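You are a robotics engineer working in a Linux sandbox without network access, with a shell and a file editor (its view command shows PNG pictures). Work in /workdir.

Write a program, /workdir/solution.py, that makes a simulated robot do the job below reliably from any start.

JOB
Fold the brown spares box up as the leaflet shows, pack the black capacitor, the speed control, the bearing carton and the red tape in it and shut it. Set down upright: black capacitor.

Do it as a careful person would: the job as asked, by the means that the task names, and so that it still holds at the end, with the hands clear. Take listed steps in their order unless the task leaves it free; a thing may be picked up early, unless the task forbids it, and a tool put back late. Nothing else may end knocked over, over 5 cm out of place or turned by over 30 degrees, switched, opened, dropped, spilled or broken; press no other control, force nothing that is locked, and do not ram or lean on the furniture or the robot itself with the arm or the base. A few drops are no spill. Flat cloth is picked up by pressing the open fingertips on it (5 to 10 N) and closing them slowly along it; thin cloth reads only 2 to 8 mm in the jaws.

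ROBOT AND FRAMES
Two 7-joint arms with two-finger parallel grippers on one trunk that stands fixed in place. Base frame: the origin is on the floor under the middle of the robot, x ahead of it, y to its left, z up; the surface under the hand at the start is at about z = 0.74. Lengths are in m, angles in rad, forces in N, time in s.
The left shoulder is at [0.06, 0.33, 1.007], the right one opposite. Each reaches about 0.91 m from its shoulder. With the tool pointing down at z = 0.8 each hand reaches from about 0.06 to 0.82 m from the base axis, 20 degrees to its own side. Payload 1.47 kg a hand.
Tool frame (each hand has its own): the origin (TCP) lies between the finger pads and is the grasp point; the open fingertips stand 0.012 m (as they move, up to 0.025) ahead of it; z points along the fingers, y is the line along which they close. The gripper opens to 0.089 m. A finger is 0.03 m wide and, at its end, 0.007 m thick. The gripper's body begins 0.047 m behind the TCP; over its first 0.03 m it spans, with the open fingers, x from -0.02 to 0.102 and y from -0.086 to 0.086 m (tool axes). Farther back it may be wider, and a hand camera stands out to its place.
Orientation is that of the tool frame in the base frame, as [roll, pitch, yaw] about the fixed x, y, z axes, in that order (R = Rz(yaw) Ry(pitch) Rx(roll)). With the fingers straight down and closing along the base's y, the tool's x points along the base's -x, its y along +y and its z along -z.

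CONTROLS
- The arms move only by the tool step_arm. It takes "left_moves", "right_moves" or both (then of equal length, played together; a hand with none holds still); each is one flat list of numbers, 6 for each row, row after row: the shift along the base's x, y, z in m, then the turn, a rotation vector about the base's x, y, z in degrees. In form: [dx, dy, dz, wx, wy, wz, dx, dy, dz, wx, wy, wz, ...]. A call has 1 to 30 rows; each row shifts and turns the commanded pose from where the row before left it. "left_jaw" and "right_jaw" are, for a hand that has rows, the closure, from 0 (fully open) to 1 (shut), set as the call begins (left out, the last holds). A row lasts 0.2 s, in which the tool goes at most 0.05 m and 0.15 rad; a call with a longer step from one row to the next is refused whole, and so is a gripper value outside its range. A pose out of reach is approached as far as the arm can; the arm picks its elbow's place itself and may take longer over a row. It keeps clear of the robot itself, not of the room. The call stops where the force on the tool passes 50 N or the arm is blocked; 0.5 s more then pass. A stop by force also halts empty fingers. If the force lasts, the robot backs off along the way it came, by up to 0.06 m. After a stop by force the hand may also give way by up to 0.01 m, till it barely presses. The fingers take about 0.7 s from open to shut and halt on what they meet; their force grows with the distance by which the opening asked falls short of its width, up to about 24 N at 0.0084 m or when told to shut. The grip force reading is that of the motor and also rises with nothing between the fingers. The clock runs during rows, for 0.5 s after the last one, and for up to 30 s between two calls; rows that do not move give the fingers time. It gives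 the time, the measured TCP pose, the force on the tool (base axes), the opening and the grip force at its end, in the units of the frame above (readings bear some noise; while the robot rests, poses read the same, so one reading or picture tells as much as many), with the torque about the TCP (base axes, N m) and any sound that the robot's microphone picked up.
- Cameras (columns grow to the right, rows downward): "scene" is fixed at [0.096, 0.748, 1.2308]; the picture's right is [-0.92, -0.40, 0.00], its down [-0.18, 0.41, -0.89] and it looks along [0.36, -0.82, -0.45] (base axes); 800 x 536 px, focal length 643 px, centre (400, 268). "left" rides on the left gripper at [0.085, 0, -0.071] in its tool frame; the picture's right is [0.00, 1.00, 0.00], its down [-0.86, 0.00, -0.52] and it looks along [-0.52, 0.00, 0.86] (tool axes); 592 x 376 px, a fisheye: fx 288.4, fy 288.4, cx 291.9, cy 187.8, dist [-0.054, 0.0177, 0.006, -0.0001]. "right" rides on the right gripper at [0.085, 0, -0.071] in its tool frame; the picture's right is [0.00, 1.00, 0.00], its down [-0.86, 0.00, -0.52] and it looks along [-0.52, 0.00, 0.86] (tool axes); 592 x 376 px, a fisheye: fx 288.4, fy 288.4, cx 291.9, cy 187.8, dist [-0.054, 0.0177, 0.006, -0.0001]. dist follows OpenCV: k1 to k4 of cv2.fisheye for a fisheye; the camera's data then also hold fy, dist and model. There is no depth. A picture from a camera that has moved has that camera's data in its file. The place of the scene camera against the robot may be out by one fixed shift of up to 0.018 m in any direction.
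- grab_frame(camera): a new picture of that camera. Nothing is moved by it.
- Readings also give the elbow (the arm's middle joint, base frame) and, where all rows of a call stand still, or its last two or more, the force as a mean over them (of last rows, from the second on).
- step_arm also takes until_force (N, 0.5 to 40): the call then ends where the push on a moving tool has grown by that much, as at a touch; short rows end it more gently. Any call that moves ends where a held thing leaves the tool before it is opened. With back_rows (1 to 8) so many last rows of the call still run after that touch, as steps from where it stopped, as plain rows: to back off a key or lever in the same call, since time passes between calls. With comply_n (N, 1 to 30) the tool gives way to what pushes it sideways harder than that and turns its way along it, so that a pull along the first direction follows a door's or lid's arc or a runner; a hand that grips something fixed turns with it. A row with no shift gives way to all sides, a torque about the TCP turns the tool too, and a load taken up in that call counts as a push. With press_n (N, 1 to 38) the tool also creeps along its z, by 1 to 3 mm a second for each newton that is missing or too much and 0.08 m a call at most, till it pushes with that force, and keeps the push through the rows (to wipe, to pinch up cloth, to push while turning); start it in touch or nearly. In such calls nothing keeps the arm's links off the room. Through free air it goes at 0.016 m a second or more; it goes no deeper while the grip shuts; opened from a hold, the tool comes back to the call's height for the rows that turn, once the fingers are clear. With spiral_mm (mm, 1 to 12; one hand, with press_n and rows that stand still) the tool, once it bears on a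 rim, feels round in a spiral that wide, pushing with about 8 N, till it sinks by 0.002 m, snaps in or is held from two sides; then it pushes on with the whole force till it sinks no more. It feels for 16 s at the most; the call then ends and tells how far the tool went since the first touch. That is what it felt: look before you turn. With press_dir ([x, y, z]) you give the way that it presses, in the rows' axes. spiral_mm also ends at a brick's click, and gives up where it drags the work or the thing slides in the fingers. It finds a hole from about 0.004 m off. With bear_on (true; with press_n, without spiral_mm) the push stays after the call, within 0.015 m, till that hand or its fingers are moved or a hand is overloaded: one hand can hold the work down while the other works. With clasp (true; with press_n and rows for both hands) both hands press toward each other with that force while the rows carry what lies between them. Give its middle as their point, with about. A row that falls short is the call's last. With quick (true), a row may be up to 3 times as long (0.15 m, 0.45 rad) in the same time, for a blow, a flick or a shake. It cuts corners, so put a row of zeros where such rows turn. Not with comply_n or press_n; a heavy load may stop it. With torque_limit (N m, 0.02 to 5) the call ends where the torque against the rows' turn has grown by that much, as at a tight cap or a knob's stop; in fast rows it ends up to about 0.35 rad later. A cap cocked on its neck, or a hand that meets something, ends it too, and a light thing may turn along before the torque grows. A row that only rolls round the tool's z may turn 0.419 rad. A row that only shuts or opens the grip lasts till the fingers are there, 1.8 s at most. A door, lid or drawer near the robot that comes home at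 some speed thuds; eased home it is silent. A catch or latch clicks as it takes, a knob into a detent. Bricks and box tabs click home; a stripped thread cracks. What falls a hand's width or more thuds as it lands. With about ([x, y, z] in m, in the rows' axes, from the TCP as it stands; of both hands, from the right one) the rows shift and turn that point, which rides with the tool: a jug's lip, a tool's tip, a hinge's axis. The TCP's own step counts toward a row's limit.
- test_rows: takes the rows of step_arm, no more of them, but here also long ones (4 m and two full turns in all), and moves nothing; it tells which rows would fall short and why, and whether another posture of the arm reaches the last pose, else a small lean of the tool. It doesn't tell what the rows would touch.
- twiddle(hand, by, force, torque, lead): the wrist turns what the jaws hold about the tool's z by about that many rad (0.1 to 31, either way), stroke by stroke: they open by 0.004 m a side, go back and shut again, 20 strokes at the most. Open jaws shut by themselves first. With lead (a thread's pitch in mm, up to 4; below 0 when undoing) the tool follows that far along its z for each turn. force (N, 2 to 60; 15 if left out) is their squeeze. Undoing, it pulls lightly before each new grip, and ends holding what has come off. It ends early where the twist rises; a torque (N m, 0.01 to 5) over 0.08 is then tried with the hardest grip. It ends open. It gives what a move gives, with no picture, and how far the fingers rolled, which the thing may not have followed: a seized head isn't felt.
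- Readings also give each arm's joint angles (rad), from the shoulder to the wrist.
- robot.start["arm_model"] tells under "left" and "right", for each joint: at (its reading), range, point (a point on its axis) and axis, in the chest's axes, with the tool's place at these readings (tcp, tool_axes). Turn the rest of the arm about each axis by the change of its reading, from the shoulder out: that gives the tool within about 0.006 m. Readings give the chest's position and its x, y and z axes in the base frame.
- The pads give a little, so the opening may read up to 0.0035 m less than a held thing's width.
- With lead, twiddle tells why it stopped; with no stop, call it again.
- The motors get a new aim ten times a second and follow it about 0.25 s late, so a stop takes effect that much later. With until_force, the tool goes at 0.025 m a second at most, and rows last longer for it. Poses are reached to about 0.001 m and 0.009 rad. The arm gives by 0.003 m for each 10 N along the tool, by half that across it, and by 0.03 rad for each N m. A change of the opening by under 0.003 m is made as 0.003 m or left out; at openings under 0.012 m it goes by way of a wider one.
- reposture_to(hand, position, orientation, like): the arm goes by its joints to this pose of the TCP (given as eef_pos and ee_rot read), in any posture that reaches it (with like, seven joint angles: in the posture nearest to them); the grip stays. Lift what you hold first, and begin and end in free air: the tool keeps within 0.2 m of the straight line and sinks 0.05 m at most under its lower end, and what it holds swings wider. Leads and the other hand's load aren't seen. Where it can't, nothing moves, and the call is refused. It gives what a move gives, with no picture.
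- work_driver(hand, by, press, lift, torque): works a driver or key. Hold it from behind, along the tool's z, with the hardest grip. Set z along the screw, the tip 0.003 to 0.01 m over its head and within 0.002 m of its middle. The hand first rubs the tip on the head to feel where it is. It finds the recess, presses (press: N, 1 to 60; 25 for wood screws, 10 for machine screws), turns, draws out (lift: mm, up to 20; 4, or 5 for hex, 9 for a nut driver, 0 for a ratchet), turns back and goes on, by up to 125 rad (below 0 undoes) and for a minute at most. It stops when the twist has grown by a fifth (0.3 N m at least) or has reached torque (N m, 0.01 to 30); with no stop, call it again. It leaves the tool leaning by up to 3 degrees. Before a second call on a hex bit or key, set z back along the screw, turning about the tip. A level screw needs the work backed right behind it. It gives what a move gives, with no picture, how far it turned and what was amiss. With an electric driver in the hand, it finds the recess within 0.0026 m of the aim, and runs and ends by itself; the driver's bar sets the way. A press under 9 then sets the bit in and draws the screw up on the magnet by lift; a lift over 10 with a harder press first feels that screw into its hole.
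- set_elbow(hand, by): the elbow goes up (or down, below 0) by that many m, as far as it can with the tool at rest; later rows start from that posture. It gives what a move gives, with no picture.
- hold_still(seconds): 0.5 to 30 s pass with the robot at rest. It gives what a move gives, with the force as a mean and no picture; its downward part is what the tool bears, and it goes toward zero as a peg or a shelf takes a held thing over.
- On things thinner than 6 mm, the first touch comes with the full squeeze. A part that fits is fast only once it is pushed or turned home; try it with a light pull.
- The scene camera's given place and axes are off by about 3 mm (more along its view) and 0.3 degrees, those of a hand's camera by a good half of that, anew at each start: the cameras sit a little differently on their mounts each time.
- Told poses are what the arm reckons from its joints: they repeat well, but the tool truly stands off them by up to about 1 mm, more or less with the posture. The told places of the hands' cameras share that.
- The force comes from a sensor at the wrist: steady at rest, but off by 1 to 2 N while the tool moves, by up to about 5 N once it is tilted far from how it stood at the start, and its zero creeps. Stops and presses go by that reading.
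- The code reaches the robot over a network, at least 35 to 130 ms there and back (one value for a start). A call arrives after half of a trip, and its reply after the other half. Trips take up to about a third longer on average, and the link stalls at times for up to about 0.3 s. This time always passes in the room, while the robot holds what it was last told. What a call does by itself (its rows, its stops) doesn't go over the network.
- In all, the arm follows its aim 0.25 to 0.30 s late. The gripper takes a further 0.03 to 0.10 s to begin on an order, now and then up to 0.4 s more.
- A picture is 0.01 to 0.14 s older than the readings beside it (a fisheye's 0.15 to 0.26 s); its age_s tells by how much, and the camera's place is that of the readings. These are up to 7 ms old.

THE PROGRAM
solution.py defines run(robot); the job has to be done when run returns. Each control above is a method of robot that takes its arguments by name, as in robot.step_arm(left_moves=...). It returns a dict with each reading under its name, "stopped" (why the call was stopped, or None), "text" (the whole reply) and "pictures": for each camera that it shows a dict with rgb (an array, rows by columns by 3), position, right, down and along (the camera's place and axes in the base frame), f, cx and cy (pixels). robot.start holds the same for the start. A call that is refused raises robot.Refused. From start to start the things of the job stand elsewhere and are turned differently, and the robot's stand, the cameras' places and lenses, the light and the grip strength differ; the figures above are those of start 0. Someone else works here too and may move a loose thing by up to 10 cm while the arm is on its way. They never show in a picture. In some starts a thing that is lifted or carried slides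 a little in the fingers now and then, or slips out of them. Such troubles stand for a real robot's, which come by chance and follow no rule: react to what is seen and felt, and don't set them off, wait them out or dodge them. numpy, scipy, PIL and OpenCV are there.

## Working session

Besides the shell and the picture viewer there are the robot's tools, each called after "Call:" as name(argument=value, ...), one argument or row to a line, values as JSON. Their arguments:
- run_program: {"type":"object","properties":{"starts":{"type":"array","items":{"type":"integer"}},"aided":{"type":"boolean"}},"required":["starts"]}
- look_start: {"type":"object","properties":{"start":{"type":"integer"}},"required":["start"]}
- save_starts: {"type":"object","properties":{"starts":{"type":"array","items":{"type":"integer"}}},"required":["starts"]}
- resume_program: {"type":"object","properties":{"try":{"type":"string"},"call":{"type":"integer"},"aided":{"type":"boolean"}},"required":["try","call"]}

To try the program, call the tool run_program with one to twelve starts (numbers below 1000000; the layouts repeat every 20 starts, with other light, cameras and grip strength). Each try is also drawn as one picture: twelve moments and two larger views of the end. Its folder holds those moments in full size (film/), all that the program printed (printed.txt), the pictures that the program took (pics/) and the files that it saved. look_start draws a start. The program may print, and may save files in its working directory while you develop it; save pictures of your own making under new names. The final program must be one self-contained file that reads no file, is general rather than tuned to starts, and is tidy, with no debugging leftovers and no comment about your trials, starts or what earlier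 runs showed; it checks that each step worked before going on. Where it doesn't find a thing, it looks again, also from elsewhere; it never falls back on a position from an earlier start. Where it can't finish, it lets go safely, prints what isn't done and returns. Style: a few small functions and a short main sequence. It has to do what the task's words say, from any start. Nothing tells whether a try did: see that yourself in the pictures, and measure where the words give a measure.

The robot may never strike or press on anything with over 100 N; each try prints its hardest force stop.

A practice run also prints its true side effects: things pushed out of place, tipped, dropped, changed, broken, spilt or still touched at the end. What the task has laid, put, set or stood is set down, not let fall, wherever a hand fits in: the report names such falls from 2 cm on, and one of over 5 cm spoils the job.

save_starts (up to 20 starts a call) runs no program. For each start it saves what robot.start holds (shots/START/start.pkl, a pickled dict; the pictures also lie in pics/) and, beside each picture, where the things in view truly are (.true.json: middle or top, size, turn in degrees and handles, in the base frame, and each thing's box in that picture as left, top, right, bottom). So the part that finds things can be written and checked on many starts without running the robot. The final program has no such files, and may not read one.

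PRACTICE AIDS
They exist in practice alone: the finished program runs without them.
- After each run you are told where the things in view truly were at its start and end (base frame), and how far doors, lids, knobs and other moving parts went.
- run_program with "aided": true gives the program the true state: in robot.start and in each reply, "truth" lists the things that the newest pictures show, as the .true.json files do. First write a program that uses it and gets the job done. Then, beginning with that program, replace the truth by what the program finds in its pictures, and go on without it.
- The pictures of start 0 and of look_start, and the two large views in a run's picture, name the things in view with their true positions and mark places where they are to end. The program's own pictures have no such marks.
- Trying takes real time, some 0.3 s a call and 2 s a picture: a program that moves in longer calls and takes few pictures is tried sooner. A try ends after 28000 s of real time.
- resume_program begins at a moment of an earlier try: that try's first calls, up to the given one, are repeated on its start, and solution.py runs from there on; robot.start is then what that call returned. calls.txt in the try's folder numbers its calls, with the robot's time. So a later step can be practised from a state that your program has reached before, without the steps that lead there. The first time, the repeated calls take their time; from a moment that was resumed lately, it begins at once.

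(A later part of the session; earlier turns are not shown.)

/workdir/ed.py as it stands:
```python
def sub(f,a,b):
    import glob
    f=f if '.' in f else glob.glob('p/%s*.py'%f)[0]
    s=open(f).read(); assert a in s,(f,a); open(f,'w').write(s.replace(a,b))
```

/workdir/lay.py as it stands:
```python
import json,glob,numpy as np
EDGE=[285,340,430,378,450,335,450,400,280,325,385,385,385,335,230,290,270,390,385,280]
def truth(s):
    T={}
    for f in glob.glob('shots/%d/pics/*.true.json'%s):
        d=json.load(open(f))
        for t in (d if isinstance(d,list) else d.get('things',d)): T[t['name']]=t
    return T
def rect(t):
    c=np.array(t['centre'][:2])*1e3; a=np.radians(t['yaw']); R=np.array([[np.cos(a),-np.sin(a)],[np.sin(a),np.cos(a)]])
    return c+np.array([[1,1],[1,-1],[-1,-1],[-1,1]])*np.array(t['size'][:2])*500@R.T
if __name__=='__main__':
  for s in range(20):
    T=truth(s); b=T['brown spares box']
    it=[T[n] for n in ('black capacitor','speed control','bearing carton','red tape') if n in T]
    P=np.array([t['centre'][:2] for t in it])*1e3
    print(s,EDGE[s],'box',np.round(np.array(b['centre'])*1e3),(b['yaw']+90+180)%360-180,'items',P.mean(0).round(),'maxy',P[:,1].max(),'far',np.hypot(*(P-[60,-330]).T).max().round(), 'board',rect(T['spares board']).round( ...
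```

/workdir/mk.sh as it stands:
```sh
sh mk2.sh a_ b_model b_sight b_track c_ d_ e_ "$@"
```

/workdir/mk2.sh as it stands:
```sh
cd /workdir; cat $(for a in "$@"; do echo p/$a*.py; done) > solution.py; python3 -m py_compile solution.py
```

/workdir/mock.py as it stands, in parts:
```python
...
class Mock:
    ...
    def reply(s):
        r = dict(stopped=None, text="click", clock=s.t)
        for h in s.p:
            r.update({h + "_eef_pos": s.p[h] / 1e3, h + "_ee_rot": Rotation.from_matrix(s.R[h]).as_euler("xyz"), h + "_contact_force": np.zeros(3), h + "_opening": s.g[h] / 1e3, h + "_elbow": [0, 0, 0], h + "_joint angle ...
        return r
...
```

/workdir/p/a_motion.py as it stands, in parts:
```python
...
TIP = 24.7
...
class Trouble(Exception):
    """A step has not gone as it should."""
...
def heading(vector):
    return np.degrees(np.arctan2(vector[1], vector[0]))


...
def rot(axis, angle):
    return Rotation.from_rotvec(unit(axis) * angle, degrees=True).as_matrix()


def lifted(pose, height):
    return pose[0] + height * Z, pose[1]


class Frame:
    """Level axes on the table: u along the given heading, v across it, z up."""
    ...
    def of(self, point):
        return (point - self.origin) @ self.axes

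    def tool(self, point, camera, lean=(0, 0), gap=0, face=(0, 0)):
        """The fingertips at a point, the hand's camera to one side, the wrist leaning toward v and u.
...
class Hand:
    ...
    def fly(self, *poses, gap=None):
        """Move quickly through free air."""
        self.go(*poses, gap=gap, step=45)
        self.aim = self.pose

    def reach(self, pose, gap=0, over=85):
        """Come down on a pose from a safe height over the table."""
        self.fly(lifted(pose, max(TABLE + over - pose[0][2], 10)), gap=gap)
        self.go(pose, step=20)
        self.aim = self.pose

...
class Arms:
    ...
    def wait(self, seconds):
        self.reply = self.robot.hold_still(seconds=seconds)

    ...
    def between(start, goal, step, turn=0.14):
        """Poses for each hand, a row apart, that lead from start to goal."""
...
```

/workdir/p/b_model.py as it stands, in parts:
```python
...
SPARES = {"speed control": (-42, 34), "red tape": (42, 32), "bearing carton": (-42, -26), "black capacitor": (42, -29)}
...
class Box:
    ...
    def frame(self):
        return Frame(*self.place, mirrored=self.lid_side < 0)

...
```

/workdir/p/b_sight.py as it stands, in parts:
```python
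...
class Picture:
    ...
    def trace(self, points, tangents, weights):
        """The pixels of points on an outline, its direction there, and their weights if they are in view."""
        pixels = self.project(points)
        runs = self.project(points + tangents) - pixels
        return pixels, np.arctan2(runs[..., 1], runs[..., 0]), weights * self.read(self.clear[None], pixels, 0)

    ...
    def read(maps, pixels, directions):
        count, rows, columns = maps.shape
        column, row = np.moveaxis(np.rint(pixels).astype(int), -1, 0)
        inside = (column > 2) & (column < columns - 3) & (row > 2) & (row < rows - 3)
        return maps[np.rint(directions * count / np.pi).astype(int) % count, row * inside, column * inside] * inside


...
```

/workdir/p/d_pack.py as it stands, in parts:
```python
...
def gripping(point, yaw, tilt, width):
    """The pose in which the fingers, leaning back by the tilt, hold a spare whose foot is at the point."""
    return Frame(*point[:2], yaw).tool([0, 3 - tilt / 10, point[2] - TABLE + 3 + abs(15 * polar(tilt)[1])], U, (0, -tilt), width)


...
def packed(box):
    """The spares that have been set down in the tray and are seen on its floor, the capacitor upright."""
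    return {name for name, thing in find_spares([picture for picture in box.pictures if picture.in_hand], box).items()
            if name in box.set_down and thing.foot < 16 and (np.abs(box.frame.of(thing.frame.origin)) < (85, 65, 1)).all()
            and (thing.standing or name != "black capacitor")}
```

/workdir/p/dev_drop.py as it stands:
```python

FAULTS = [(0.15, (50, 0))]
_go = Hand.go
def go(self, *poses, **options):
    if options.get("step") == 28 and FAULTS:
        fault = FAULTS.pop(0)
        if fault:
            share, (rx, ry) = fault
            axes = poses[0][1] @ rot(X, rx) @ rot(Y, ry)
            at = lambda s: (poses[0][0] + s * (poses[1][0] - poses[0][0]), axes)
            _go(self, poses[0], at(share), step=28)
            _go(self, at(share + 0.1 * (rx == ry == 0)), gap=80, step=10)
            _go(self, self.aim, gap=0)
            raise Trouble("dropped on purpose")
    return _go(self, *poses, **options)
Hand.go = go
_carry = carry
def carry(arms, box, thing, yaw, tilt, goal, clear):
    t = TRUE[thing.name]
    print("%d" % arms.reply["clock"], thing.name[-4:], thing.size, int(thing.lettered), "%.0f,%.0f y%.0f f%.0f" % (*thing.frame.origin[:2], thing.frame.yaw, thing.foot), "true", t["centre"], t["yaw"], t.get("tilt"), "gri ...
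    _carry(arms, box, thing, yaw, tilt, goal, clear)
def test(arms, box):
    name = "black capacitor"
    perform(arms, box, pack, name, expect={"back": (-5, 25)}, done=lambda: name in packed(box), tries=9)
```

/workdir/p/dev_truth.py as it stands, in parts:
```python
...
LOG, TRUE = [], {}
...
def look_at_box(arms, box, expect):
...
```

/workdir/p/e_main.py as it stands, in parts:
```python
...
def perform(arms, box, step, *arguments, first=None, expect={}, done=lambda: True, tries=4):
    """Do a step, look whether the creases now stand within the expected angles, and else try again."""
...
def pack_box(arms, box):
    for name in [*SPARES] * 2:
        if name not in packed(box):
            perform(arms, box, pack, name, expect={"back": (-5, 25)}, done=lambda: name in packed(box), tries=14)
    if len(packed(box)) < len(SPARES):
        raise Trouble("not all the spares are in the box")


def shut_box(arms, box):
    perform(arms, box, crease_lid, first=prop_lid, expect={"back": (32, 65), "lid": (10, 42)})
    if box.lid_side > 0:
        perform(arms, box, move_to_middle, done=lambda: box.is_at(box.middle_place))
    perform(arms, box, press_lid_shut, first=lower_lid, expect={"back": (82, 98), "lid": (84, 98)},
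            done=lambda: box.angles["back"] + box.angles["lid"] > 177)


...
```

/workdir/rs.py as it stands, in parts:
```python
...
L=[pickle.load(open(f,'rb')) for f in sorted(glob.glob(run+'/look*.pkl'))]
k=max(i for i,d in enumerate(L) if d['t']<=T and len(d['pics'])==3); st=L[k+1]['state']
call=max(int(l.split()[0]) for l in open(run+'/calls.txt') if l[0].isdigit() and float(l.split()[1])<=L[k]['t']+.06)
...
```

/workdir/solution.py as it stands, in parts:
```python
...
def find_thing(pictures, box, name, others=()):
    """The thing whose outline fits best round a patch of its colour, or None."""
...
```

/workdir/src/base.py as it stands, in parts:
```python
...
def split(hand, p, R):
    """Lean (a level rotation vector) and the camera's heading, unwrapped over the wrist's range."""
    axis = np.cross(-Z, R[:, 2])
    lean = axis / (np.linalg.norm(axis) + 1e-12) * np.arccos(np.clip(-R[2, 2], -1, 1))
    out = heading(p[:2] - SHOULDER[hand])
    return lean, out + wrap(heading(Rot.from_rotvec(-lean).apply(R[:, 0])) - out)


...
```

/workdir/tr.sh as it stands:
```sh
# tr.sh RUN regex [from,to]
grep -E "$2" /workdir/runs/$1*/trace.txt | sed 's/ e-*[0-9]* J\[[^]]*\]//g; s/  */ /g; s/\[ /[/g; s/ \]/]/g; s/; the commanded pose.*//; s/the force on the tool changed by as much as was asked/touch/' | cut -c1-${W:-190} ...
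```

```bash
cd /workdir && cat > elsim.py <<'E'
import numpy as np, kin, itertools
src="".join(open("p/%s.py"%n).read() for n in ("a_motion","b_model","d_pack")); exec(src)
def track(h,q,p1,R1):
    lo,hi=kin.M[h]["range"].T
    for it in range(12):
        p,R,J,P=kin.fk(h,q); e=kin.err(p,R,p1/1e3,R1)
        if it and np.abs(e).max()<2e-3: break
        w=np.array([1,1,1,.3,.3,.3]); J=J*w[:,None]; e=e*w
        Ji=J.T@np.linalg.inv(J@J.T+1e-5*np.eye(6)); dq=Ji@e
        if it==0:
            g=.3*(np.maximum(lo+.5-q,0)-np.maximum(q-hi+.5,0))-.003*(q-(lo+hi)/2); dq+=g-Ji@(J@g)
        q=np.clip(q+dq*min(1,.08/np.abs(dq).max()),lo,hi)
    return q,P[3]*1e3
class H:
    shoulder=np.array([60,-330]); unfold=Hand.unfold
h=H()
def sim(x,y,rel,tilt,bias,via):
    look=Frame(0.4*x+320,max(y,-360),-90).tool([0,0,190],-V,((x-430)/10,0))
    sw=np.radians(heading(look[0][:2]-h.shoulder)); q=np.array([sw+bias,.2,-bias,2,0,1,sw])
    for _ in range(3): q,E=track('right',q,look[0]-TIP*look[1][:,2],look[1])
    g=gripping(np.array([x,y,752.]),heading([x-60,y+330])+rel,tilt,40)
    m=0;a=look
    for b in via(g):
        for r in Arms.between({h:a},{h:b},45):
            p,R=r[h]; q,E=track('right',q,p-TIP*R[:,2],R); m=min(m,E[1])
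        a=b
    return m
v0=lambda g:[lifted(g,120),lifted(g,65)]
v1=lambda g:[(g[0]+[50,0,110],g[1]),lifted(g,65)]
for x,y in ((360,-209),(340,-150),(400,-150),(365,-320),(410,-392),(460,-185),(500,-360),(600,-390)):
    print(x,y,*[[int(min(sim(x,y,rel,t,b,v) for rel in (-50,0,45,90))) for t in (8,20)] for b,v in ((0.25,v0),(0,v0),(-0.4,v0),(0,v1))])
E
python3 elsim.py; python3 lay.py | cut -c1-80
```

```text
360 -209 [-404, -431] [-374, -397] [-331, -344] [-354, -376]
340 -150 [-402, -433] [-377, -402] [-337, -357] [-352, -374]
400 -150 [-361, -390] [-344, -365] [-318, -331] [-326, -339]
365 -320 [-396, -400] [-360, -369] [-318, -324] [-347, -360]
410 -392 [-367, -381] [-344, -355] [-324, -334] [-339, -346]
460 -185 [-338, -359] [-327, -342] [-315, -322] [-316, -324]
500 -360 [-340, -352] [-337, -344] [-347, -358] [-341, -350]
600 -390 [-337, -350] [-357, -371] [-393, -408] [-365, -381]
0 285 box [479. 177. 741.] -118.0 items [ 476. -304.] maxy -240.0 far 484.0 boar
1 340 box [524. 255. 741.] -77.0 items [ 603. -255.] maxy -190.0 far 615.0 board
2 430 box [598. 137. 741.] -117.0 items [ 586. -294.] maxy -233.0 far 592.0 boar
3 378 box [589. 152. 741.] -104.0 items [ 602. -359.] maxy -295.0 far 602.0 boar
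4 450 box [637. 304. 741.] 80.0 items [ 634. -148.] maxy -87.0 far 668.0 board [
5 335 box [473. 209. 741.] -106.0 items [ 635. -331.] maxy -264.0 far 639.0 boar
6 450 box [601. 200. 741.] -66.0 items [ 626. -338.] maxy -275.0 far 622.0 board
7 400 box [520. 246. 741.] 86.0 items [ 641. -212.] maxy -158.0 far 649.0 board 
8 280 box [464. 246. 741.] -103.0 items [ 432. -328.] maxy -266.0 far 439.0 boar
9 325 box [487. 237. 741.] -79.0 items [ 464. -250.] maxy -185.0 far 479.0 board
10 385 box [601. 348. 741.] -85.0 items [ 576. -204.] maxy -139.0 far 595.0 boar
11 385 box [555. 196. 741.] -81.0 items [ 681. -281.] maxy -229.0 far 684.0 boar
12 385 box [526. 193. 741.] -73.0 items [ 490. -248.] maxy -189.0 far 497.0 boar
13 335 box [539. 297. 741.] -97.0 items [ 620. -249.] maxy -186.0 far 618.0 boar
14 230 box [367. 205. 741.] -96.0 items [ 478. -287.] maxy -224.0 far 473.0 boar
15 290 box [467. 227. 741.] 74.0 items [ 434. -282.] maxy -218.0 far 430.0 board
16 270 box [416. 212. 741.] -97.0 items [ 418. -250.] maxy -204.0 far 426.0 boar
17 390 box [621. 338. 741.] -106.0 items [ 587. -237.] maxy -173.0 far 601.0 boa
18 385 box [608. 299. 741.] -128.0 items [ 582. -246.] maxy -198.0 far 582.0 boa
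19 280 box [429. 166. 741.] -108.0 items [ 462. -303.] maxy -246.0 far 457.0 boa
```

```bash
cd /workdir && sed -i 's/^v1=.*/v1=lambda g:[lifted(g,65)]/; s/((0.25,v0),(0,v0),(-0.4,v0),(0,v1))/((0.25,v1),(0,v1),(-0.2,v1))/' elsim.py && python3 elsim.py
```

```text
360 -209 [-380, -411] [-357, -383] [-340, -361]
340 -150 [-373, -405] [-355, -380] [-340, -360]
400 -150 [-337, -358] [-326, -342] [-318, -331]
365 -320 [-381, -396] [-353, -366] [-333, -342]
410 -392 [-357, -376] [-342, -351] [-332, -339]
460 -185 [-322, -336] [-318, -326] [-315, -320]
500 -360 [-339, -342] [-338, -346] [-343, -353]
600 -390 [-340, -353] [-361, -375] [-378, -393]
```

```bash
cd /workdir && python3 - <<'E'
from ed import sub
sub('d_','hand.fly(lifted(grip, 120), lifted(grip, 65), gap=width + 22)','hand.fly(lifted(grip, 65), gap=width + 22)')
sub('c_','hand.reach(top(box.angles["lid"] - 8), over=170)','hand.reach(top(min(box.angles["lid"], 85) - 8), over=170)')
sub('e_','expect={"back": (82, 98), "lid": (84, 98)}','expect={"back": (78, 102), "lid": (80, 104)}')
E
tail -9 runs/062_start13/looks.txt; W=100 sh tr.sh 062_start13 'pack:1216'
```

```text
618 se_back 439,229,-88 e-1,2,-0.1 s789 ba9/10
666 pack 439,229,-88 e-1,2,-0.1 s789 ba9/10
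722 pack 439,229,-88 e-1,2,-0.1 s789 ba9/10
775 pack 439,229,-88 e-1,2,0.0 s789 ba9/10
829 pack 439,229,-88 e-1,2,0.0 s779 ba9/10
883 ase_lid 439,230,-88 e-1,2,-0.1 s779 ba46/47 li25/26
899 _middle 459,157,-76 e-2,3,0.0 s769
933 k_wings 459,157,-76 e-1,2,0.1 s779 ba83/85 li69/67 nw87/87 fw94/87
973 id_shut 459,158,-76 e-1,2,-0.1 s878 ba89/91 li93/92
625 pack:1216 l [469.6 377.5 240.5] F[0.1 1.3 0.3] g0.0 
627 pack:1216 l [480.2 510.1 239.2] F[0. 1.6 0.3] g0.0 
677 pack:1216 l [469.7 379.7 240.3] F[-0.1 1.5 0.] g0.0 
679 pack:1216 l [479.8 508.7 239.9] F[0.2 1.4 0.4] g0.0 
734 pack:1216 l [469.3 381.1 239.5] F[0.2 1.7 0.4] g0.0 
736 pack:1216 l [480.9 509.3 240.6] F[0.3 1.4 1.] g0.0 
786 pack:1216 l [469.6 379.8 240.5] F[0.2 1.3 0.5] g0.0 
788 pack:1216 l [480.3 508.8 240.] F[0.2 1.7 0.4] g0.0 
```

```bash
cd /workdir && python3 - <<'E'
s=open('p/dev_drop.py').read()
s=s.replace('''    name = "black capacitor"
    perform(arms, box, pack, name, expect={"back": (-5, 25)}, done=lambda: name in packed(box), tries=9)''','''    name = "black capacitor"
    box.set_down = set(SPARES) - {name}
    perform(arms, box, pack, name, expect={"back": (-5, 25)}, done=lambda: name in packed(box), tries=9)
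    print("packed", packed(box))''')
open('p/dev_drop.py','w').write(s)
E
python3 rs.py 062_start13 775
```

```text
Traceback (most recent call last):
  File "/workdir/rs.py", line 17, in <module>
    os.system('sh mk.sh dev_truth dev_r '+sys.argv[3]); print(run,L[k]['tag'],L[k]['t'],'call',call)
                                          ~~~~~~~~^^^
IndexError: list index out of range
```

```bash
cd /workdir && python3 rs.py 062_start13 775 dev_drop
```

```text
runs/062_start13 pack 722.2 call 390
```

```bash
cd /workdir && python3 rs.py 062_start13 777 dev_drop
```

```text
runs/062_start13 pack 775.5 call 416
```

Call:
resume_program(
  try="062_start13",
  call=416,
  aided=true,
)

```text
start 13: the program ran to its end; ended at 1058 s after 167 calls; force stops 0; side effects: none; picture: runs/063_start13/film.png
truly, at the start (base frame, m): brown spares box middle [0.539, 0.297, 0.741], turned 173.0 degrees; black capacitor middle [0.599, -0.314, 0.768], turned 26.0 degrees; brown spares box inside top [0.539, 0.295, 0.743], turned 173.0 degrees; speed control middle [0.641, -0.186, 0.77], turned 15.0 degrees; bearing carton middle [0.562, -0.215, 0.764], turned 29.0 degrees; red tape middle [0.676, -0.281, 0.761], turned 21.0 degrees; brown spares box right lid wing middle [0.404, 0.102, 0.741], turned to 0.0 degrees (shut 90.0, open 0.0); brown spares box lid middle [0.514, 0.092, 0.741], turned to 0.0 degrees (shut 90.0, open 0.0); brown spares box right back ear middle [0.407, 0.207, 0.741], turned to 0.0 degrees (shut 90.0, open 0.0); brown spares box back wall middle [0.526, 0.192, 0.741], turned to -0.0 degrees (shut 90.0, open 0.0); brown spares box lid flap middle [0.502, -0.004, 0.741], turned to 0.0 degrees (shut 90.0, open 0.0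); spares board middle [0.619, -0.247, 0.746], turned 21.0 degrees; brown spares box left lid wing middle [0.623, 0.075, 0.741], turned to 0.0 degrees (shut 90.0, open 0.0); brown spares box right side middle [0.419, 0.311, 0.741], turned to 0.0 degrees (shut 90.0, open 0.0); brown spares box left back ear middle [0.646, 0.177, 0.741], turned to 0.0 degrees (shut 90.0, open 0.0); brown spares box left side middle [0.659, 0.282, 0.741], turned to 0.0 degrees (shut 90.0, open 0.0)
truly, at the end (base frame, m): brown spares box middle [0.44, 0.228, 0.741], turned -178.0 degrees; black capacitor middle [0.395, 0.257, 0.759], turned 92.0 degrees; brown spares box inside top [0.44, 0.226, 0.743], turned -178.0 degrees; speed control middle [0.481, 0.198, 0.761], turned 92.0 degrees; bearing carton middle [0.479, 0.259, 0.755], turned 92.0 degrees; red tape middle [0.397, 0.196, 0.752], turned 74.0 degrees; brown spares box lid flap middle [0.451, -0.046, 0.794], turned to 98.9 degrees (shut 90.0, open 0.0); brown spares box wall top middle [0.436, 0.306, 0.79], turned to 86.0 degrees (shut 90.0, open 0.0); brown spares box lid middle [0.448, 0.023, 0.763], turned to -0.6 degrees (shut 90.0, open 0.0); brown spares box left lid wing middle [0.555, 0.026, 0.774], turned to 36.2 degrees (shut 90.0, open 0.0); brown spares box front wall middle [0.436, 0.309, 0.766], turned to 89.4 degrees (shut 90.0, open 0.0); brown spares box left front ear middle [0.504, 0.309, 0.766], turned to 89.6 degrees (shut 90.0, open 0.0); brown spares box inner wall middle [0.436, 0.302, 0.766], turned to 93.1 degrees (shut 90.0, open 0.0); brown spares box right lid wing middle [0.341, 0.018, 0.774], turned to 35.4 degrees (shut 90.0, open 0.0); brown spares box left back ear middle [0.513, 0.154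, 0.766], turned to 94.7 degrees (shut 90.0, open 0.0); brown spares box back wall middle [0.444, 0.122, 0.746], turned to 10.3 degrees (shut 90.0, open 0.0)
truly, parts that move: brown spares box right lid wing turns from 90 (shut) to 0 (open) degrees: 0 at the start, 0 to 75.6 on the way, 35.4 at the end; brown spares box lid turns from 90 (shut) to 0 (open) degrees: 0 at the start, -1 to 13.5 on the way, -0.6 at the end; brown spares box right back ear turns from 90 (shut) to 0 (open) degrees: 0 at the start, -9.3 to 172 on the way, 92.9 at the end; brown spares box back wall turns from 90 (shut) to 0 (open) degrees: -0 at the start, -0.2 to 33.3 on the way, 10.3 at the end; brown spares box lid flap turns from 90 (shut) to 0 (open) degrees: 0 at the start, 0 to 172 on the way, 98.9 at the end; brown spares box left lid wing turns from 90 (shut) to 0 (open) degrees: 0 at the start, -0.2 to 75.2 on the way, 36.2 at the end; brown spares box right side turns from 90 (shut) to 0 (open) degrees: 0 at the start, 0 to 139 on the way, 89 at the end; brown spares box left back ear turns from 90 (shut) to 0 (open) degrees: 0 at the start, -11.2 to 172 on the way, 94.7 at the end
796 itor (47, 20, 30) 1 598,-314 y25 f10 true [0.599, -0.314, 0.768] 26.0 0 grip 25 8
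pack: dropped on purpose
838 itor (47, 30, 20) 0 550,-241 y-80 f9 true [0.551, -0.241, 0.762] 102.0 90 grip 100 8
886 itor (47, 30, 20) 0 618,-251 y14 f9 true [0.619, -0.252, 0.762] 13.0 90 grip -76 46
934 itor (47, 20, 30) 0 621,-262 y16 f11 true [0.622, -0.262, 0.768] 16.0 180 grip -74 46
981 itor (47, 30, 20) 0 621,-262 y13 f9 true [0.621, -0.262, 0.762] 11.0 90 grip -77 46
1028 itor (47, 20, 30) 1 621,-262 y16 f10 true [0.622, -0.262, 0.768] 17.0 0 grip 16 8
packed {'speed control', 'bearing carton', 'black capacitor', 'red tape'}
```

```bash
cd /workdir && cat > p/dev_drop.py <<'E'

FAULTS = {"speed control": [(0.45, (0, 0)), (0.7, (0, 0))], "red tape": [(0.35, (0, 0)), (0.7, (0, 0))], "bearing carton": [(0.75, (0, 0))], "black capacitor": [(0.8, (0, 0))]}
_go = Hand.go
NOW = []
def go(self, *poses, **options):
    if options.get("step") == 28 and FAULTS.get(NOW[-1]):
        share, (rx, ry) = FAULTS[NOW[-1]].pop(0)
        axes = poses[0][1] @ rot(X, rx) @ rot(Y, ry)
        at = lambda s: (poses[0][0] + s * (poses[1][0] - poses[0][0]), axes)
        _go(self, poses[0], at(share), step=28)
        _go(self, at(share + 0.1 * (rx == ry == 0)), gap=80, step=10)
        _go(self, self.aim, gap=0)
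        raise Trouble("DROP")
    return _go(self, *poses, **options)
Hand.go = go
_carry = carry
def carry(arms, box, thing, yaw, tilt, goal, clear):
    t = TRUE[thing.name]; NOW.append(thing.name)
    print("%d" % arms.reply["clock"], thing.name[-4:], thing.size[2], int(thing.lettered), "%.0f,%.0f y%.0f f%.0f" % (*box.frame.of(thing.frame.origin)[:2], thing.frame.yaw, thing.foot), "true %.0f,%.0f,%.0f" % tuple(box.frame.of(np.array(t["centre"]) * 1e3)), t["yaw"], t.get("tilt"), "grip %.0f %.0f" % (yaw, tilt))
    _carry(arms, box, thing, yaw, tilt, goal, clear)
def test(arms, box):
    pack_box(arms, box)
    print("packed", packed(box))
E
python3 rs.py 062_start13 620 dev_drop
```

```text
runs/062_start13 raise_back 618.3 call 338
```

Call:
resume_program(
  try="062_start13",
  call=338,
  aided=true,
)

```text
start 13: the program ran to its end; ended at 1066 s after 262 calls; force stops 0; side effects: none; picture: runs/064_start13/film.png
truly, at the start (base frame, m): brown spares box middle [0.539, 0.297, 0.741], turned 173.0 degrees; black capacitor middle [0.599, -0.314, 0.768], turned 26.0 degrees; brown spares box inside top [0.539, 0.295, 0.743], turned 173.0 degrees; speed control middle [0.641, -0.186, 0.77], turned 15.0 degrees; bearing carton middle [0.562, -0.215, 0.764], turned 29.0 degrees; red tape middle [0.676, -0.281, 0.761], turned 21.0 degrees; brown spares box right lid wing middle [0.404, 0.102, 0.741], turned to 0.0 degrees (shut 90.0, open 0.0); brown spares box lid middle [0.514, 0.092, 0.741], turned to 0.0 degrees (shut 90.0, open 0.0); brown spares box right back ear middle [0.407, 0.207, 0.741], turned to 0.0 degrees (shut 90.0, open 0.0); brown spares box back wall middle [0.526, 0.192, 0.741], turned to -0.0 degrees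 (shut 90.0, open 0.0); brown spares box lid flap middle [0.502, -0.004, 0.741], turned to 0.0 degrees (shut 90.0, open 0.0); spares board middle [0.619, -0.247, 0.746], turned 21.0 degrees; brown spares box left lid wing middle [0.623, 0.075, 0.741], turned to 0.0 degrees (shut 90.0, open 0.0); brown spares box right side middle [0.419, 0.311, 0.741], turned to 0.0 degrees (shut 90.0, open 0.0); brown spares box left back ear middle [0.646, 0.177, 0.741], turned to 0.0 degrees (shut 90.0, open 0.0); brown spares box left side middle [0.659, 0.282, 0.741], turned to 0.0 degrees (shut 90.0, open 0.0)
truly, at the end (base frame, m): brown spares box middle [0.441, 0.224, 0.741], turned -178.0 degrees; black capacitor middle [0.397, 0.254, 0.759], turned 92.0 degrees; brown spares box inside top [0.441, 0.222, 0.743], turned -178.0 degrees; speed control middle [0.483, 0.192, 0.765], turned 2.0 degrees; bearing carton middle [0.481, 0.252, 0.763], turned 2.0 degrees; red tape middle [0.4, 0.183, 0.752], turned 32.0 degrees; brown spares box wall top middle [0.438, 0.302, 0.79], turned to 85.9 degrees (shut 90.0, open 0.0); brown spares box front wall middle [0.438, 0.305, 0.766], turned to 89.4 degrees (shut 90.0, open 0.0); brown spares box inner wall middle [0.438, 0.298, 0.766], turned to 93.2 degrees (shut 90.0, open 0.0); brown spares box left front ear middle [0.506, 0.304, 0.766], turned to 89.6 degrees (shut 90.0, open 0.0); brown spares box lid flap middle [0.45, -0.057, 0.768], turned to 93.3 degrees (shut 90.0, open 0.0); brown spares box lid middle [0.447, 0.017, 0.746], turned to -0.7 degrees (shut 90.0, open 0.0); brown spares box left lid wing middle [0.556, 0.018, 0.754], turned to 27.3 degrees (shut 90.0, open 0.0); brown spares box left back ear middle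 [0.513, 0.15, 0.766], turned to 95.2 degrees (shut 90.0, open 0.0); brown spares box back wall middle [0.444, 0.118, 0.743], turned to 2.5 degrees (shut 90.0, open 0.0); brown spares box right back ear middle [0.373, 0.144, 0.766], turned to 92.9 degrees (shut 90.0, open 0.0)
truly, parts that move: brown spares box right lid wing turns from 90 (shut) to 0 (open) degrees: 0 at the start, 0 to 75.6 on the way, 35.2 at the end; brown spares box lid turns from 90 (shut) to 0 (open) degrees: 0 at the start, -1.3 to 13.5 on the way, -0.7 at the end; brown spares box right back ear turns from 90 (shut) to 0 (open) degrees: 0 at the start, -9.3 to 172 on the way, 92.9 at the end; brown spares box back wall turns from 90 (shut) to 0 (open) degrees: -0 at the start, -0.2 to 33.3 on the way, 2.5 at the end; brown spares box lid flap turns from 90 (shut) to 0 (open) degrees: 0 at the start, 0 to 172 on the way, 93.3 at the end; brown spares box left lid wing turns from 90 (shut) to 0 (open) degrees: 0 at the start, -0.2 to 75.2 on the way, 27.3 at the end; brown spares box right side turns from 90 (shut) to 0 (open) degrees: 0 at the start, 0 to 139 on the way, 89 at the end; brown spares box left back ear turns from 90 (shut) to 0 (open) degrees: 0 at the start, -11.2 to 172 on the way, 95.2 at the end
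639 trol 24 0 -185,423 y14 f10 true -186,423,30 15.0 0 grip 14 8
pack: DROP
681 trol 24 1 -51,250 y86 f0 true -53,251,21 -4.0 0 grip 86 8
pack: DROP
724 trol 24 1 -35,120 y83 f11 true -41,118,26 -8.0 90 grip 83 8
770 tape 19 1 -220,513 y5 f11 true -220,512,21 21.0 0 grip 35 8
pack: DROP
809 tape 19 0 -125,340 y-25 f-1 true -125,340,9 16.0 0 grip 65 8
pack: DROP
854 tape 19 0 -5,125 y10 f1 true -7,125,13 24.0 1 grip 85 8
900 rton 25 1 -107,443 y28 f10 true -108,443,24 29.0 0 grip 28 13
pack: DROP
943 rton 40 0 -46,111 y-35 f1 true -47,111,23 -35.0 90 grip 55 13
991 itor 30 1 -142,542 y24 f10 true -142,543,28 26.0 0 grip 24 8
pack: DROP
1036 itor 30 1 6,78 y22 f2 true 6,78,19 23.0 2 grip 22 8
packed {'speed control', 'red tape', 'black capacitor', 'bearing carton'}
```

```bash
cd /workdir && sed -i "s/st=L\[k+1\]\['state'\]/st=L[min(k+1,len(L)-1)]['state']/" rs.py && cat > p/dev_t2.py <<'E'
def test(arms, box):
    look_at_box(arms, box, {"back": (-5, 25)})
    shut_box(arms, box)
    arms.wait(20); look_at_box(arms, box, {})
E
python3 rs.py 064_start13 2000 dev_t2; tail -3 runs/064_start13/calls.txt | cut -c1-100
```

```text
runs/064_start13 pack 1065.8 call 597
598 1065.9 s grab_frame
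599 1065.9 s grab_frame
600 1066.0 s grab_frame
```

Call:
resume_program(
  try="064_start13",
  call=597,
  aided=true,
)

```text
start 13: the program ran to its end; ended at 1262 s after 98 calls; force stops 0; side effects: none; picture: runs/065_start13/film.png
truly, at the start (base frame, m): brown spares box middle [0.539, 0.297, 0.741], turned 173.0 degrees; black capacitor middle [0.599, -0.314, 0.768], turned 26.0 degrees; brown spares box inside top [0.539, 0.295, 0.743], turned 173.0 degrees; speed control middle [0.641, -0.186, 0.77], turned 15.0 degrees; bearing carton middle [0.562, -0.215, 0.764], turned 29.0 degrees; red tape middle [0.676, -0.281, 0.761], turned 21.0 degrees; brown spares box right lid wing middle [0.404, 0.102, 0.741], turned to 0.0 degrees (shut 90.0, open 0.0); brown spares box lid middle [0.514, 0.092, 0.741], turned to 0.0 degrees (shut 90.0, open 0.0); brown spares box right back ear middle [0.407, 0.207, 0.741], turned to 0.0 degrees (shut 90.0, open 0.0); brown spares box back wall middle [0.526, 0.192, 0.741], turned to -0.0 degrees (shut 90.0, open 0.0); brown spares box lid flap middle [0.502, -0.004, 0.741], turned to 0.0 degrees (shut 90.0, open 0.0); spares board middle [0.619, -0.247, 0.746], turned 21.0 degrees; brown spares box left lid wing middle [0.623, 0.075, 0.741], turned to 0.0 degrees (shut 90.0, open 0.0); brown spares box right side middle [0.419, 0.311, 0.741], turned to 0.0 degrees (shut 90.0, open 0.0); brown spares box left back ear middle [0.646, 0.177, 0.741], turned to 0.0 degrees (shut 90.0, open 0.0); brown spares box left side middle [0.659, 0.282, 0.741], turned to 0.0 degrees (shut 90.0, open 0.0)
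truly, at the end (base frame, m): brown spares box middle [0.461, 0.15, 0.741], turned -170.0 degrees; brown spares box inside top [0.461, 0.148, 0.743], turned -170.0 degrees; brown spares box wall top middle [0.448, 0.227, 0.79], turned to 86.5 degrees (shut 90.0, open 0.0); brown spares box lid flap middle [0.449, 0.218, 0.77], turned to 98.7 degrees (shut 90.0, open 0.0); brown spares box front wall middle [0.447, 0.231, 0.766], turned to 89.4 degrees (shut 90.0, open 0.0); brown spares box inner wall middle [0.449, 0.224, 0.766], turned to 92.6 degrees (shut 90.0, open 0.0); brown spares box back wall middle [0.474, 0.07, 0.766], turned to 90.5 degrees (shut 90.0, open 0.0); brown spares box lid middle [0.462, 0.145, 0.789], turned to 89.5 degrees (shut 90.0, open 0.0); brown spares box left back ear middle [0.542, 0.087, 0.766], turned to 95.0 degrees (shut 90.0, open 0.0); brown spares box left lid wing middle [0.553, 0.164, 0.771], turned to 87.6 degrees (shut 90.0, open 0.0); brown spares box left side middle [0.556, 0.166, 0.766], turned to 89.1 degrees (shut 90.0, open 0.0); brown spares box right lid wing middle [0.37, 0.133, 0.771], turned to 87.6 degrees (shut 90.0, open 0.0); brown spares box right side middle [0.365, 0.134, 0.766], turned to 89.1 degrees (shut 90.0, open 0.0); spares board middle [0.619, -0.247, 0.746], turned 21.0 degrees; box leaflet middle [0.791, 0.147, 0.873], turned -97.0 degrees
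truly, parts that move: brown spares box right lid wing turns from 90 (shut) to 0 (open) degrees: 0 at the start, 0 to 95.3 on the way, 87.6 at the end; brown spares box lid turns from 90 (shut) to 0 (open) degrees: 0 at the start, -1.3 to 89.5 on the way, 89.5 at the end; brown spares box right back ear turns from 90 (shut) to 0 (open) degrees: 0 at the start, 0 to 93.7 on the way, 93.4 at the end; brown spares box back wall turns from 90 (shut) to 0 (open) degrees: -0 at the start, -0 to 90.7 on the way, 90.5 at the end; brown spares box lid flap turns from 90 (shut) to 0 (open) degrees: 0 at the start, 0 to 104.8 on the way, 98.7 at the end; brown spares box left lid wing turns from 90 (shut) to 0 (open) degrees: 0 at the start, 0 to 102.7 on the way, 87.6 at the end; brown spares box right side turns from 90 (shut) to 0 (open) degrees: 0 at the start, 0 to 89.1 on the way, 89.1 at the end; brown spares box left back ear turns from 90 (shut) to 0 (open) degrees: 0 at the start, 0 to 95.7 on the way, 95 at the end
```

```bash
cd /workdir && grep -H "held thing left" runs/0[5-6]*/trace.txt | grep -E "pack|carry" | sed 's/ e-*[0-9]* J\[[^]]*\]//g' | cut -c1-150; grep -H "slipped" runs/0[5-6]*/printed.txt | cut -c1-150
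```

```text
runs/051_start4/trace.txt:534 pack:689 r [ 646.1 -120.8   76.5] F[-0.3 -0.7  0.5] g0.0 stopped in row 5 (right hand): the held thing left the tool; th
runs/051_start4/trace.txt:553 pack:689 r [523.5  85.5  70.2] F[ 0.1 -0.3  0.3] g0.0 stopped in row 9 (right hand): the held thing left the tool; the c
runs/062_start10/trace.txt:813 pack:1223 r [ 582.7 -102.1  100.4] F[-0.7  0.9 -0.3] g0.0 stopped in row 5 (right hand): the held thing left the tool; 
runs/062_start10/trace.txt:851 pack:1223 r [574.5 -72.7 100.7] F[-0.8  0.4 -0.3] g0.0 stopped in row 6 (right hand): the held thing left the tool; the
```

```bash
cd /workdir && sed -i 's/^FAULTS = .*/FAULTS = {"speed control": [(0.86, (0, 0))], "red tape": [(0.88, (0, 0))], "bearing carton": [(0.88, (0, 0))], "black capacitor": [(0.88, (0, 0))]}/' p/dev_drop.py && python3 rs.py 062_start13 620 dev_drop
```

```text
runs/062_start13 raise_back 618.3 call 338
```

Call:
resume_program(
  try="062_start13",
  call=338,
  aided=true,
)

```text
start 13: the program ran to its end; ended at 1445 s after 454 calls; force stops 0; side effects: none; picture: runs/066_start13/film.png
truly, at the start (base frame, m): brown spares box middle [0.539, 0.297, 0.741], turned 173.0 degrees; black capacitor middle [0.599, -0.314, 0.768], turned 26.0 degrees; brown spares box inside top [0.539, 0.295, 0.743], turned 173.0 degrees; speed control middle [0.641, -0.186, 0.77], turned 15.0 degrees; bearing carton middle [0.562, -0.215, 0.764], turned 29.0 degrees; red tape middle [0.676, -0.281, 0.761], turned 21.0 degrees; brown spares box right lid wing middle [0.404, 0.102, 0.741], turned to 0.0 degrees (shut 90.0, open 0.0); brown spares box lid middle [0.514, 0.092, 0.741], turned to 0.0 degrees (shut 90.0, open 0.0); brown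 spares box right back ear middle [0.407, 0.207, 0.741], turned to 0.0 degrees (shut 90.0, open 0.0); brown spares box back wall middle [0.526, 0.192, 0.741], turned to -0.0 degrees (shut 90.0, open 0.0); brown spares box lid flap middle [0.502, -0.004, 0.741], turned to 0.0 degrees (shut 90.0, open 0.0); spares board middle [0.619, -0.247, 0.746], turned 21.0 degrees; brown spares box left lid wing middle [0.623, 0.075, 0.741], turned to 0.0 degrees (shut 90.0, open 0.0); brown spares box right side middle [0.419, 0.311, 0.741], turned to 0.0 degrees (shut 90.0, open 0.0); brown spares box left back ear middle [0.646, 0.177, 0.741], turned to 0.0 degrees (shut 90.0, open 0.0); brown spares box left side middle [0.659, 0.282, 0.741], turned to 0.0 degrees (shut 90.0, open 0.0)
truly, at the end (base frame, m): brown spares box middle [0.439, 0.228, 0.741], turned -178.0 degrees; black capacitor middle [0.395, 0.258, 0.759], turned 92.0 degrees; brown spares box inside top [0.439, 0.226, 0.743], turned -178.0 degrees; speed control middle [0.472, 0.184, 0.765], turned 11.0 degrees; bearing carton middle [0.48, 0.257, 0.763], turned 3.0 degrees; red tape middle [0.4, 0.194, 0.752], turned 102.0 degrees; brown spares box wall top middle [0.436, 0.306, 0.79], turned to 86.0 degrees (shut 90.0, open 0.0); brown spares box front wall middle [0.436, 0.309, 0.766], turned to 89.4 degrees (shut 90.0, open 0.0); brown spares box lid flap middle [0.451, -0.05, 0.772], turned to 98.9 degrees (shut 90.0, open 0.0); brown spares box left front ear middle [0.503, 0.309, 0.766], turned to 89.6 degrees (shut 90.0, open 0.0); brown spares box inner wall middle [0.436, 0.302, 0.766], turned to 93.1 degrees (shut 90.0, open 0.0); brown spares box lid middle [0.448, 0.022, 0.749], turned to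 -1.2 degrees (shut 90.0, open 0.0); brown spares box left lid wing middle [0.555, 0.024, 0.76], turned to 36.2 degrees (shut 90.0, open 0.0); brown spares box left back ear middle [0.512, 0.155, 0.766], turned to 95.0 degrees (shut 90.0, open 0.0); brown spares box back wall middle [0.444, 0.122, 0.743], turned to 4.2 degrees (shut 90.0, open 0.0); brown spares box right lid wing middle [0.341, 0.015, 0.76], turned to 35.3 degrees (shut 90.0, open 0.0)
truly, parts that move: brown spares box right lid wing turns from 90 (shut) to 0 (open) degrees: 0 at the start, 0 to 35.4 on the way, 35.3 at the end; brown spares box lid turns from 90 (shut) to 0 (open) degrees: 0 at the start, -1.3 to 0 on the way, -1.2 at the end; brown spares box right back ear turns from 90 (shut) to 0 (open) degrees: 0 at the start, 0 to 92.9 on the way, 92.9 at the end; brown spares box back wall turns from 90 (shut) to 0 (open) degrees: -0 at the start, -0 to 10.3 on the way, 4.2 at the end; brown spares box lid flap turns from 90 (shut) to 0 (open) degrees: 0 at the start, 0 to 98.9 on the way, 98.9 at the end; brown spares box left lid wing turns from 90 (shut) to 0 (open) degrees: 0 at the start, 0 to 36.2 on the way, 36.2 at the end; brown spares box right side turns from 90 (shut) to 0 (open) degrees: 0 at the start, 0 to 89 on the way, 89 at the end; brown spares box left back ear turns from 90 (shut) to 0 (open) degrees: 0 at the start, 0 to 95.2 on the way, 95 at the end
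640 trol 24 0 -185,423 y14 f10 true -186,423,30 15.0 0 grip 14 8
pack: DROP
684 trol 45 0 -48,95 y-25 f1 true -44,105,26 -25.0 92 grip 65 8
734 tape 19 1 -217,519 y5 f12 true -217,519,21 21.0 0 grip 35 8
pack: DROP
781 tape 19 1 15,87 y-20 f3 true 14,87,14 19.0 4 grip 10 8
830 rton 25 1 -105,448 y28 f10 true -105,448,24 29.0 0 grip 28 14
pack: DROP
877 rton 40 0 -35,10 y3 f1 true -36,9,23 2.0 90 grip 93 14
pack: no hold on the bearing carton
919 rton 40 0 -35,9 y2 f0 true -36,9,23 2.0 90 grip 92 14
pack: no hold on the bearing carton
960 rton 40 0 -35,9 y2 f0 true -36,9,23 2.0 90 grip 92 14
pack: no hold on the bearing carton
1003 rton 40 0 -34,9 y2 f1 true -35,9,23 2.0 90 grip 92 14
pack: no hold on the bearing carton
1046 rton 40 0 -34,9 y-0 f1 true -35,9,23 2.0 90 grip 90 14
pack: no hold on the bearing carton
1088 rton 40 0 -34,9 y-1 f0 true -35,9,23 1.0 90 grip 89 14
1140 itor 30 1 -137,548 y24 f9 true -139,548,28 26.0 0 grip 24 8
pack: DROP
1185 itor 20 0 11,76 y31 f2 true 10,77,14 33.0 90 grip 31 8
pack: no room for the fingers beside the black capacitor
1220 itor 20 0 10,76 y31 f2 true 10,77,14 33.0 90 grip 31 8
1265 itor 20 0 -160,486 y13 f8 true -161,486,22 13.0 90 grip -77 46
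1316 itor 30 0 -164,497 y15 f10 true -164,496,28 15.0 180 grip -75 46
1366 itor 20 0 -163,495 y14 f9 true -163,495,22 13.0 90 grip -76 46
1416 itor 30 1 -163,496 y14 f10 true -164,495,28 14.0 0 grip 14 8
packed {'bearing carton', 'speed control', 'red tape', 'black capacitor'}
```

```bash
cd /workdir && W=150 sh tr.sh 066 'pack:122[1-3]' | awk '$1>868 && $1<1105 || $1>1180 && $1<1235'
```

```text
884 pack:1223 r [474.4 221.4 71.3] F[0.1 0.3 0.5] g61.9 
886 pack:1223 r [473.8 221.2 49.5] F[0. 0.5 0.5] g61.9 
889 pack:1223 r [473.7 221.6 8.1] F[-0.2 0.3 0.5] g61.9 
890 pack:1223 r [473.9 221.9 8.4] F[-0.1 0.4 0.2] g44.5 cont476,185,25,7,90
926 pack:1223 r [472.5 222.3 71.2] F[-0.1 0.1 -0.3] g61.9 
928 pack:1223 r [473.4 222.8 49.6] F[0. 0.3 0.6] g62.3 
931 pack:1223 r [473.8 222.6 6.7] F[-0.4 0.5 0.2] g62.3 
932 pack:1223 r [473.7 222.6 6.9] F[-0.2 0.2 0.3] g44.5 
968 pack:1223 r [473.5 221.9 71.8] F[-0.1 0.1 0.3] g61.9 
970 pack:1223 r [472.7 222. 47.6] F[0. -0.1 -0.1] g61.9 
972 pack:1223 r [473.2 222. 5.5] F[0.2 0.1 0.4] g61.9 
974 pack:1223 r [472.9 222.5 5.4] F[0.3 -0.2 0.2] g44.5 
1010 pack:1223 r [471.7 223.2 71.9] F[-0.5 -0.3 -0.1] g62.3 
1012 pack:1223 r [473.2 222.2 48.2] F[-0.5 -0.1 0.1] g62.3 
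1015 pack:1223 r [473.9 221.6 6.5] F[0. -0.1 0.2] g62.3 
1016 pack:1223 r [473.8 222.3 6.5] F[-0.2 -0.3 0.1] g44.5 
1053 pack:1223 r [472. 222.2 71.1] F[-0.4 -0.1 0.1] g61.9 
1055 pack:1223 r [473. 222.6 49.2] F[-0.3 -0.1 0.2] g61.9 
1058 pack:1223 r [473.7 222.3 7.1] F[-0.1 0. 0.] g61.9 
1060 pack:1223 r [473.5 222.6 7.6] F[0.1 -0.5 0.] g44.8 
1095 pack:1223 r [472.7 221.7 71.8] F[-0.6 -0.4 0.1] g62.3 
1098 pack:1223 r [472.8 224.1 47.7] F[-0.1 -0.3 0.2] g62.3 
1101 pack:1223 r [473.3 223.6 6.] F[0. -0.1 0.] g62.3 
1103 pack:1223 r [473.3 223.7 6.2] F[0.3 -0.3 0.2] g39.9 cart473,221,23,-1,90 cont471,184,25,9,90
1190 pack:1221 r [431.5 153.3 71.5] F[-0.5 0.1 0.3] g52.1 
1192 pack:1221 r [434.2 152.5 48.8] F[-0.5 0.2 0.4] g52.1 
1195 pack:1221 r [434.3 152.6 21.3] F[0.2 -0.4 1.7] g52.1 stopped in row 10 (right hand): touch
1226 pack:1221 r [433.2 152.6 72.8] F[-0.6 -0.1 0.4] g52.4 
1228 pack:1221 r [433.5 152.9 49.5] F[-0.5 0.1 0.4] g52.4 
1231 pack:1221 r [434.1 154.2 11.4] F[-0.3 0. 1.] g52.4 stopped in row 11 (right hand): touch
1233 pack:1221 r [433.4 155.2 14.1] F[-0.6 0.6 4.4] g31.9 capa431,155,14,32,88 tape400,195,13,102,1
```

```bash
cd /workdir; grep -H -E "no longer|no room|BAD|not come|: " runs/05[4-9]*/printed.txt runs/062*/printed.txt | cut -c6-130; python3 - <<'E'
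import re,glob,numpy as np
for f in sorted(glob.glob('runs/04[4-9]*/trace.txt')+glob.glob('runs/05*/trace.txt')+glob.glob('runs/062*/trace.txt')):
    last=None
    for l in open(f):
        m=re.search(r'box(-?\d+),(-?\d+),(-?\d+),(-?\d+)',l)
        if m:
            p=np.array(m.groups(),float)
            if last is not None and np.hypot(*(p-last)[:2])>18 and not re.search('push|move_to|crease_far',l.split()[1]): print(f[5:-10],l.split()[:2],last,p)
            last=p
E
```

```text
055_start35/printed.txt:Stopped: the box is not to be found. The box is not folded or packed or shut.
055_start38/printed.txt:crease_far_side: a pose is out of reach
055_start38/printed.txt:132 BAD crease_far_side [0]
055_start38/printed.txt:crease_far_side: a pose is out of reach
055_start38/printed.txt:164 BAD crease_far_side [0]
055_start38/printed.txt:crease_far_side: a pose is out of reach
055_start38/printed.txt:196 BAD crease_far_side [0]
055_start38/printed.txt:crease_far_side: a pose is out of reach
055_start38/printed.txt:229 BAD crease_far_side [0]
055_start38/printed.txt:Stopped: could not crease far side. The box is not folded or packed or shut.
055_start4/printed.txt:pack: the black capacitor is no longer where it was
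055_start4/printed.txt:pack: the black capacitor is no longer where it was
055_start4/printed.txt:pack: the black capacitor is no longer where it was
055_start4/printed.txt:pack: the black capacitor is no longer where it was
055_start4/printed.txt:pack: the black capacitor is no longer where it was
056_start58/printed.txt:Stopped: could not push aside. The box is not folded or packed or shut.
057_start22/printed.txt:fold_near_side: stopped in row 7 (left hand): the force on the tool passed its limit at 50 N (the rea
057_start22/printed.txt:163 BAD fold_near_side [0]
057_start27/printed.txt:624 BAD raise_back [6]
057_start27/printed.txt:674 BAD raise_back [7]
057_start30/printed.txt:fold_wing: stopped in row 12 (right hand): the arm was blocked (forearm on something outside); the co
057_start78/printed.txt:pack: the speed control is no longer where it was
058_start20/printed.txt:['right hand out of reach, approached as far as the arm can: row 1']
058_start20/printed.txt:['right hand out of reach, approached as far as the arm can: row 1']
058_start20/printed.txt:['right hand out of reach, approached as far as the arm can: row 1']
058_start20/printed.txt:['right hand out of reach, approached as far as the arm can: row 1']
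058_start20/printed.txt:['right hand out of reach, approached as far as the arm can: row 1']
059_start31/printed.txt:pack: the bearing carton is no longer where it was
062_start10/printed.txt:pack: the speed control is no longer where it was
062_start10/printed.txt:pack: stopped in row 5 (right hand): the held thing left the tool; the commanded pose is now the meas
062_start10/printed.txt:pack: stopped in row 6 (right hand): the held thing left the tool; the commanded pose is now the meas
062_start17/printed.txt:pack: no room for the fingers beside the red tape
062_start9/printed.txt:986 BAD press_lid_shut [83, 98]
055_start35 ['253', 'look_at_box:1309'] [450. 215.  67.  -4.] [520.  -9. 139. -97.]
055_start35 ['261', 'look_at_box:1309'] [520.  -9. 139. -97.] [535.  50. 140. -41.]
055_start35 ['285', 'look_at_box:1309'] [535.  44. 141. -43.] [ 441.  -26.  144. -160.]
```

```bash
cd /workdir && python3 - <<'E'
from ed import sub
sub('b_track','''    """The x at which the table begins."""''','''    """The x at which the table begins, or None."""''')
sub('b_track','''    if rise.max() < 0.15:
        raise Trouble("the table's edge is not to be seen")
    return grid[0, rise.argmax() + 12, 0]''','''    return grid[0, rise.argmax() + 12, 0] if rise.max() > 0.15 else None''')
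sub('b_track','''box.board = find_thing(pictures, box, "board")''','''box.board = box.edge and find_thing(pictures, box, "board")''')
sub('b_track','"the blank or the board is not to be found"','"the blank, the board or the table\'s edge is not to be found"')
sub('c_','''    arms.wait(3)
    hand.go(pad(-22''','''    arms.wait(1.5)
    hand.go(pad(-22''')
sub('e_','"flap": (84, 114)','"flap": (80, 110)')
E
sh mk.sh dev_truth && sed -i '/arms.wait(1.5)/d' solution.py && grep -c "wait(1.5)" solution.py
```

```text
0
```

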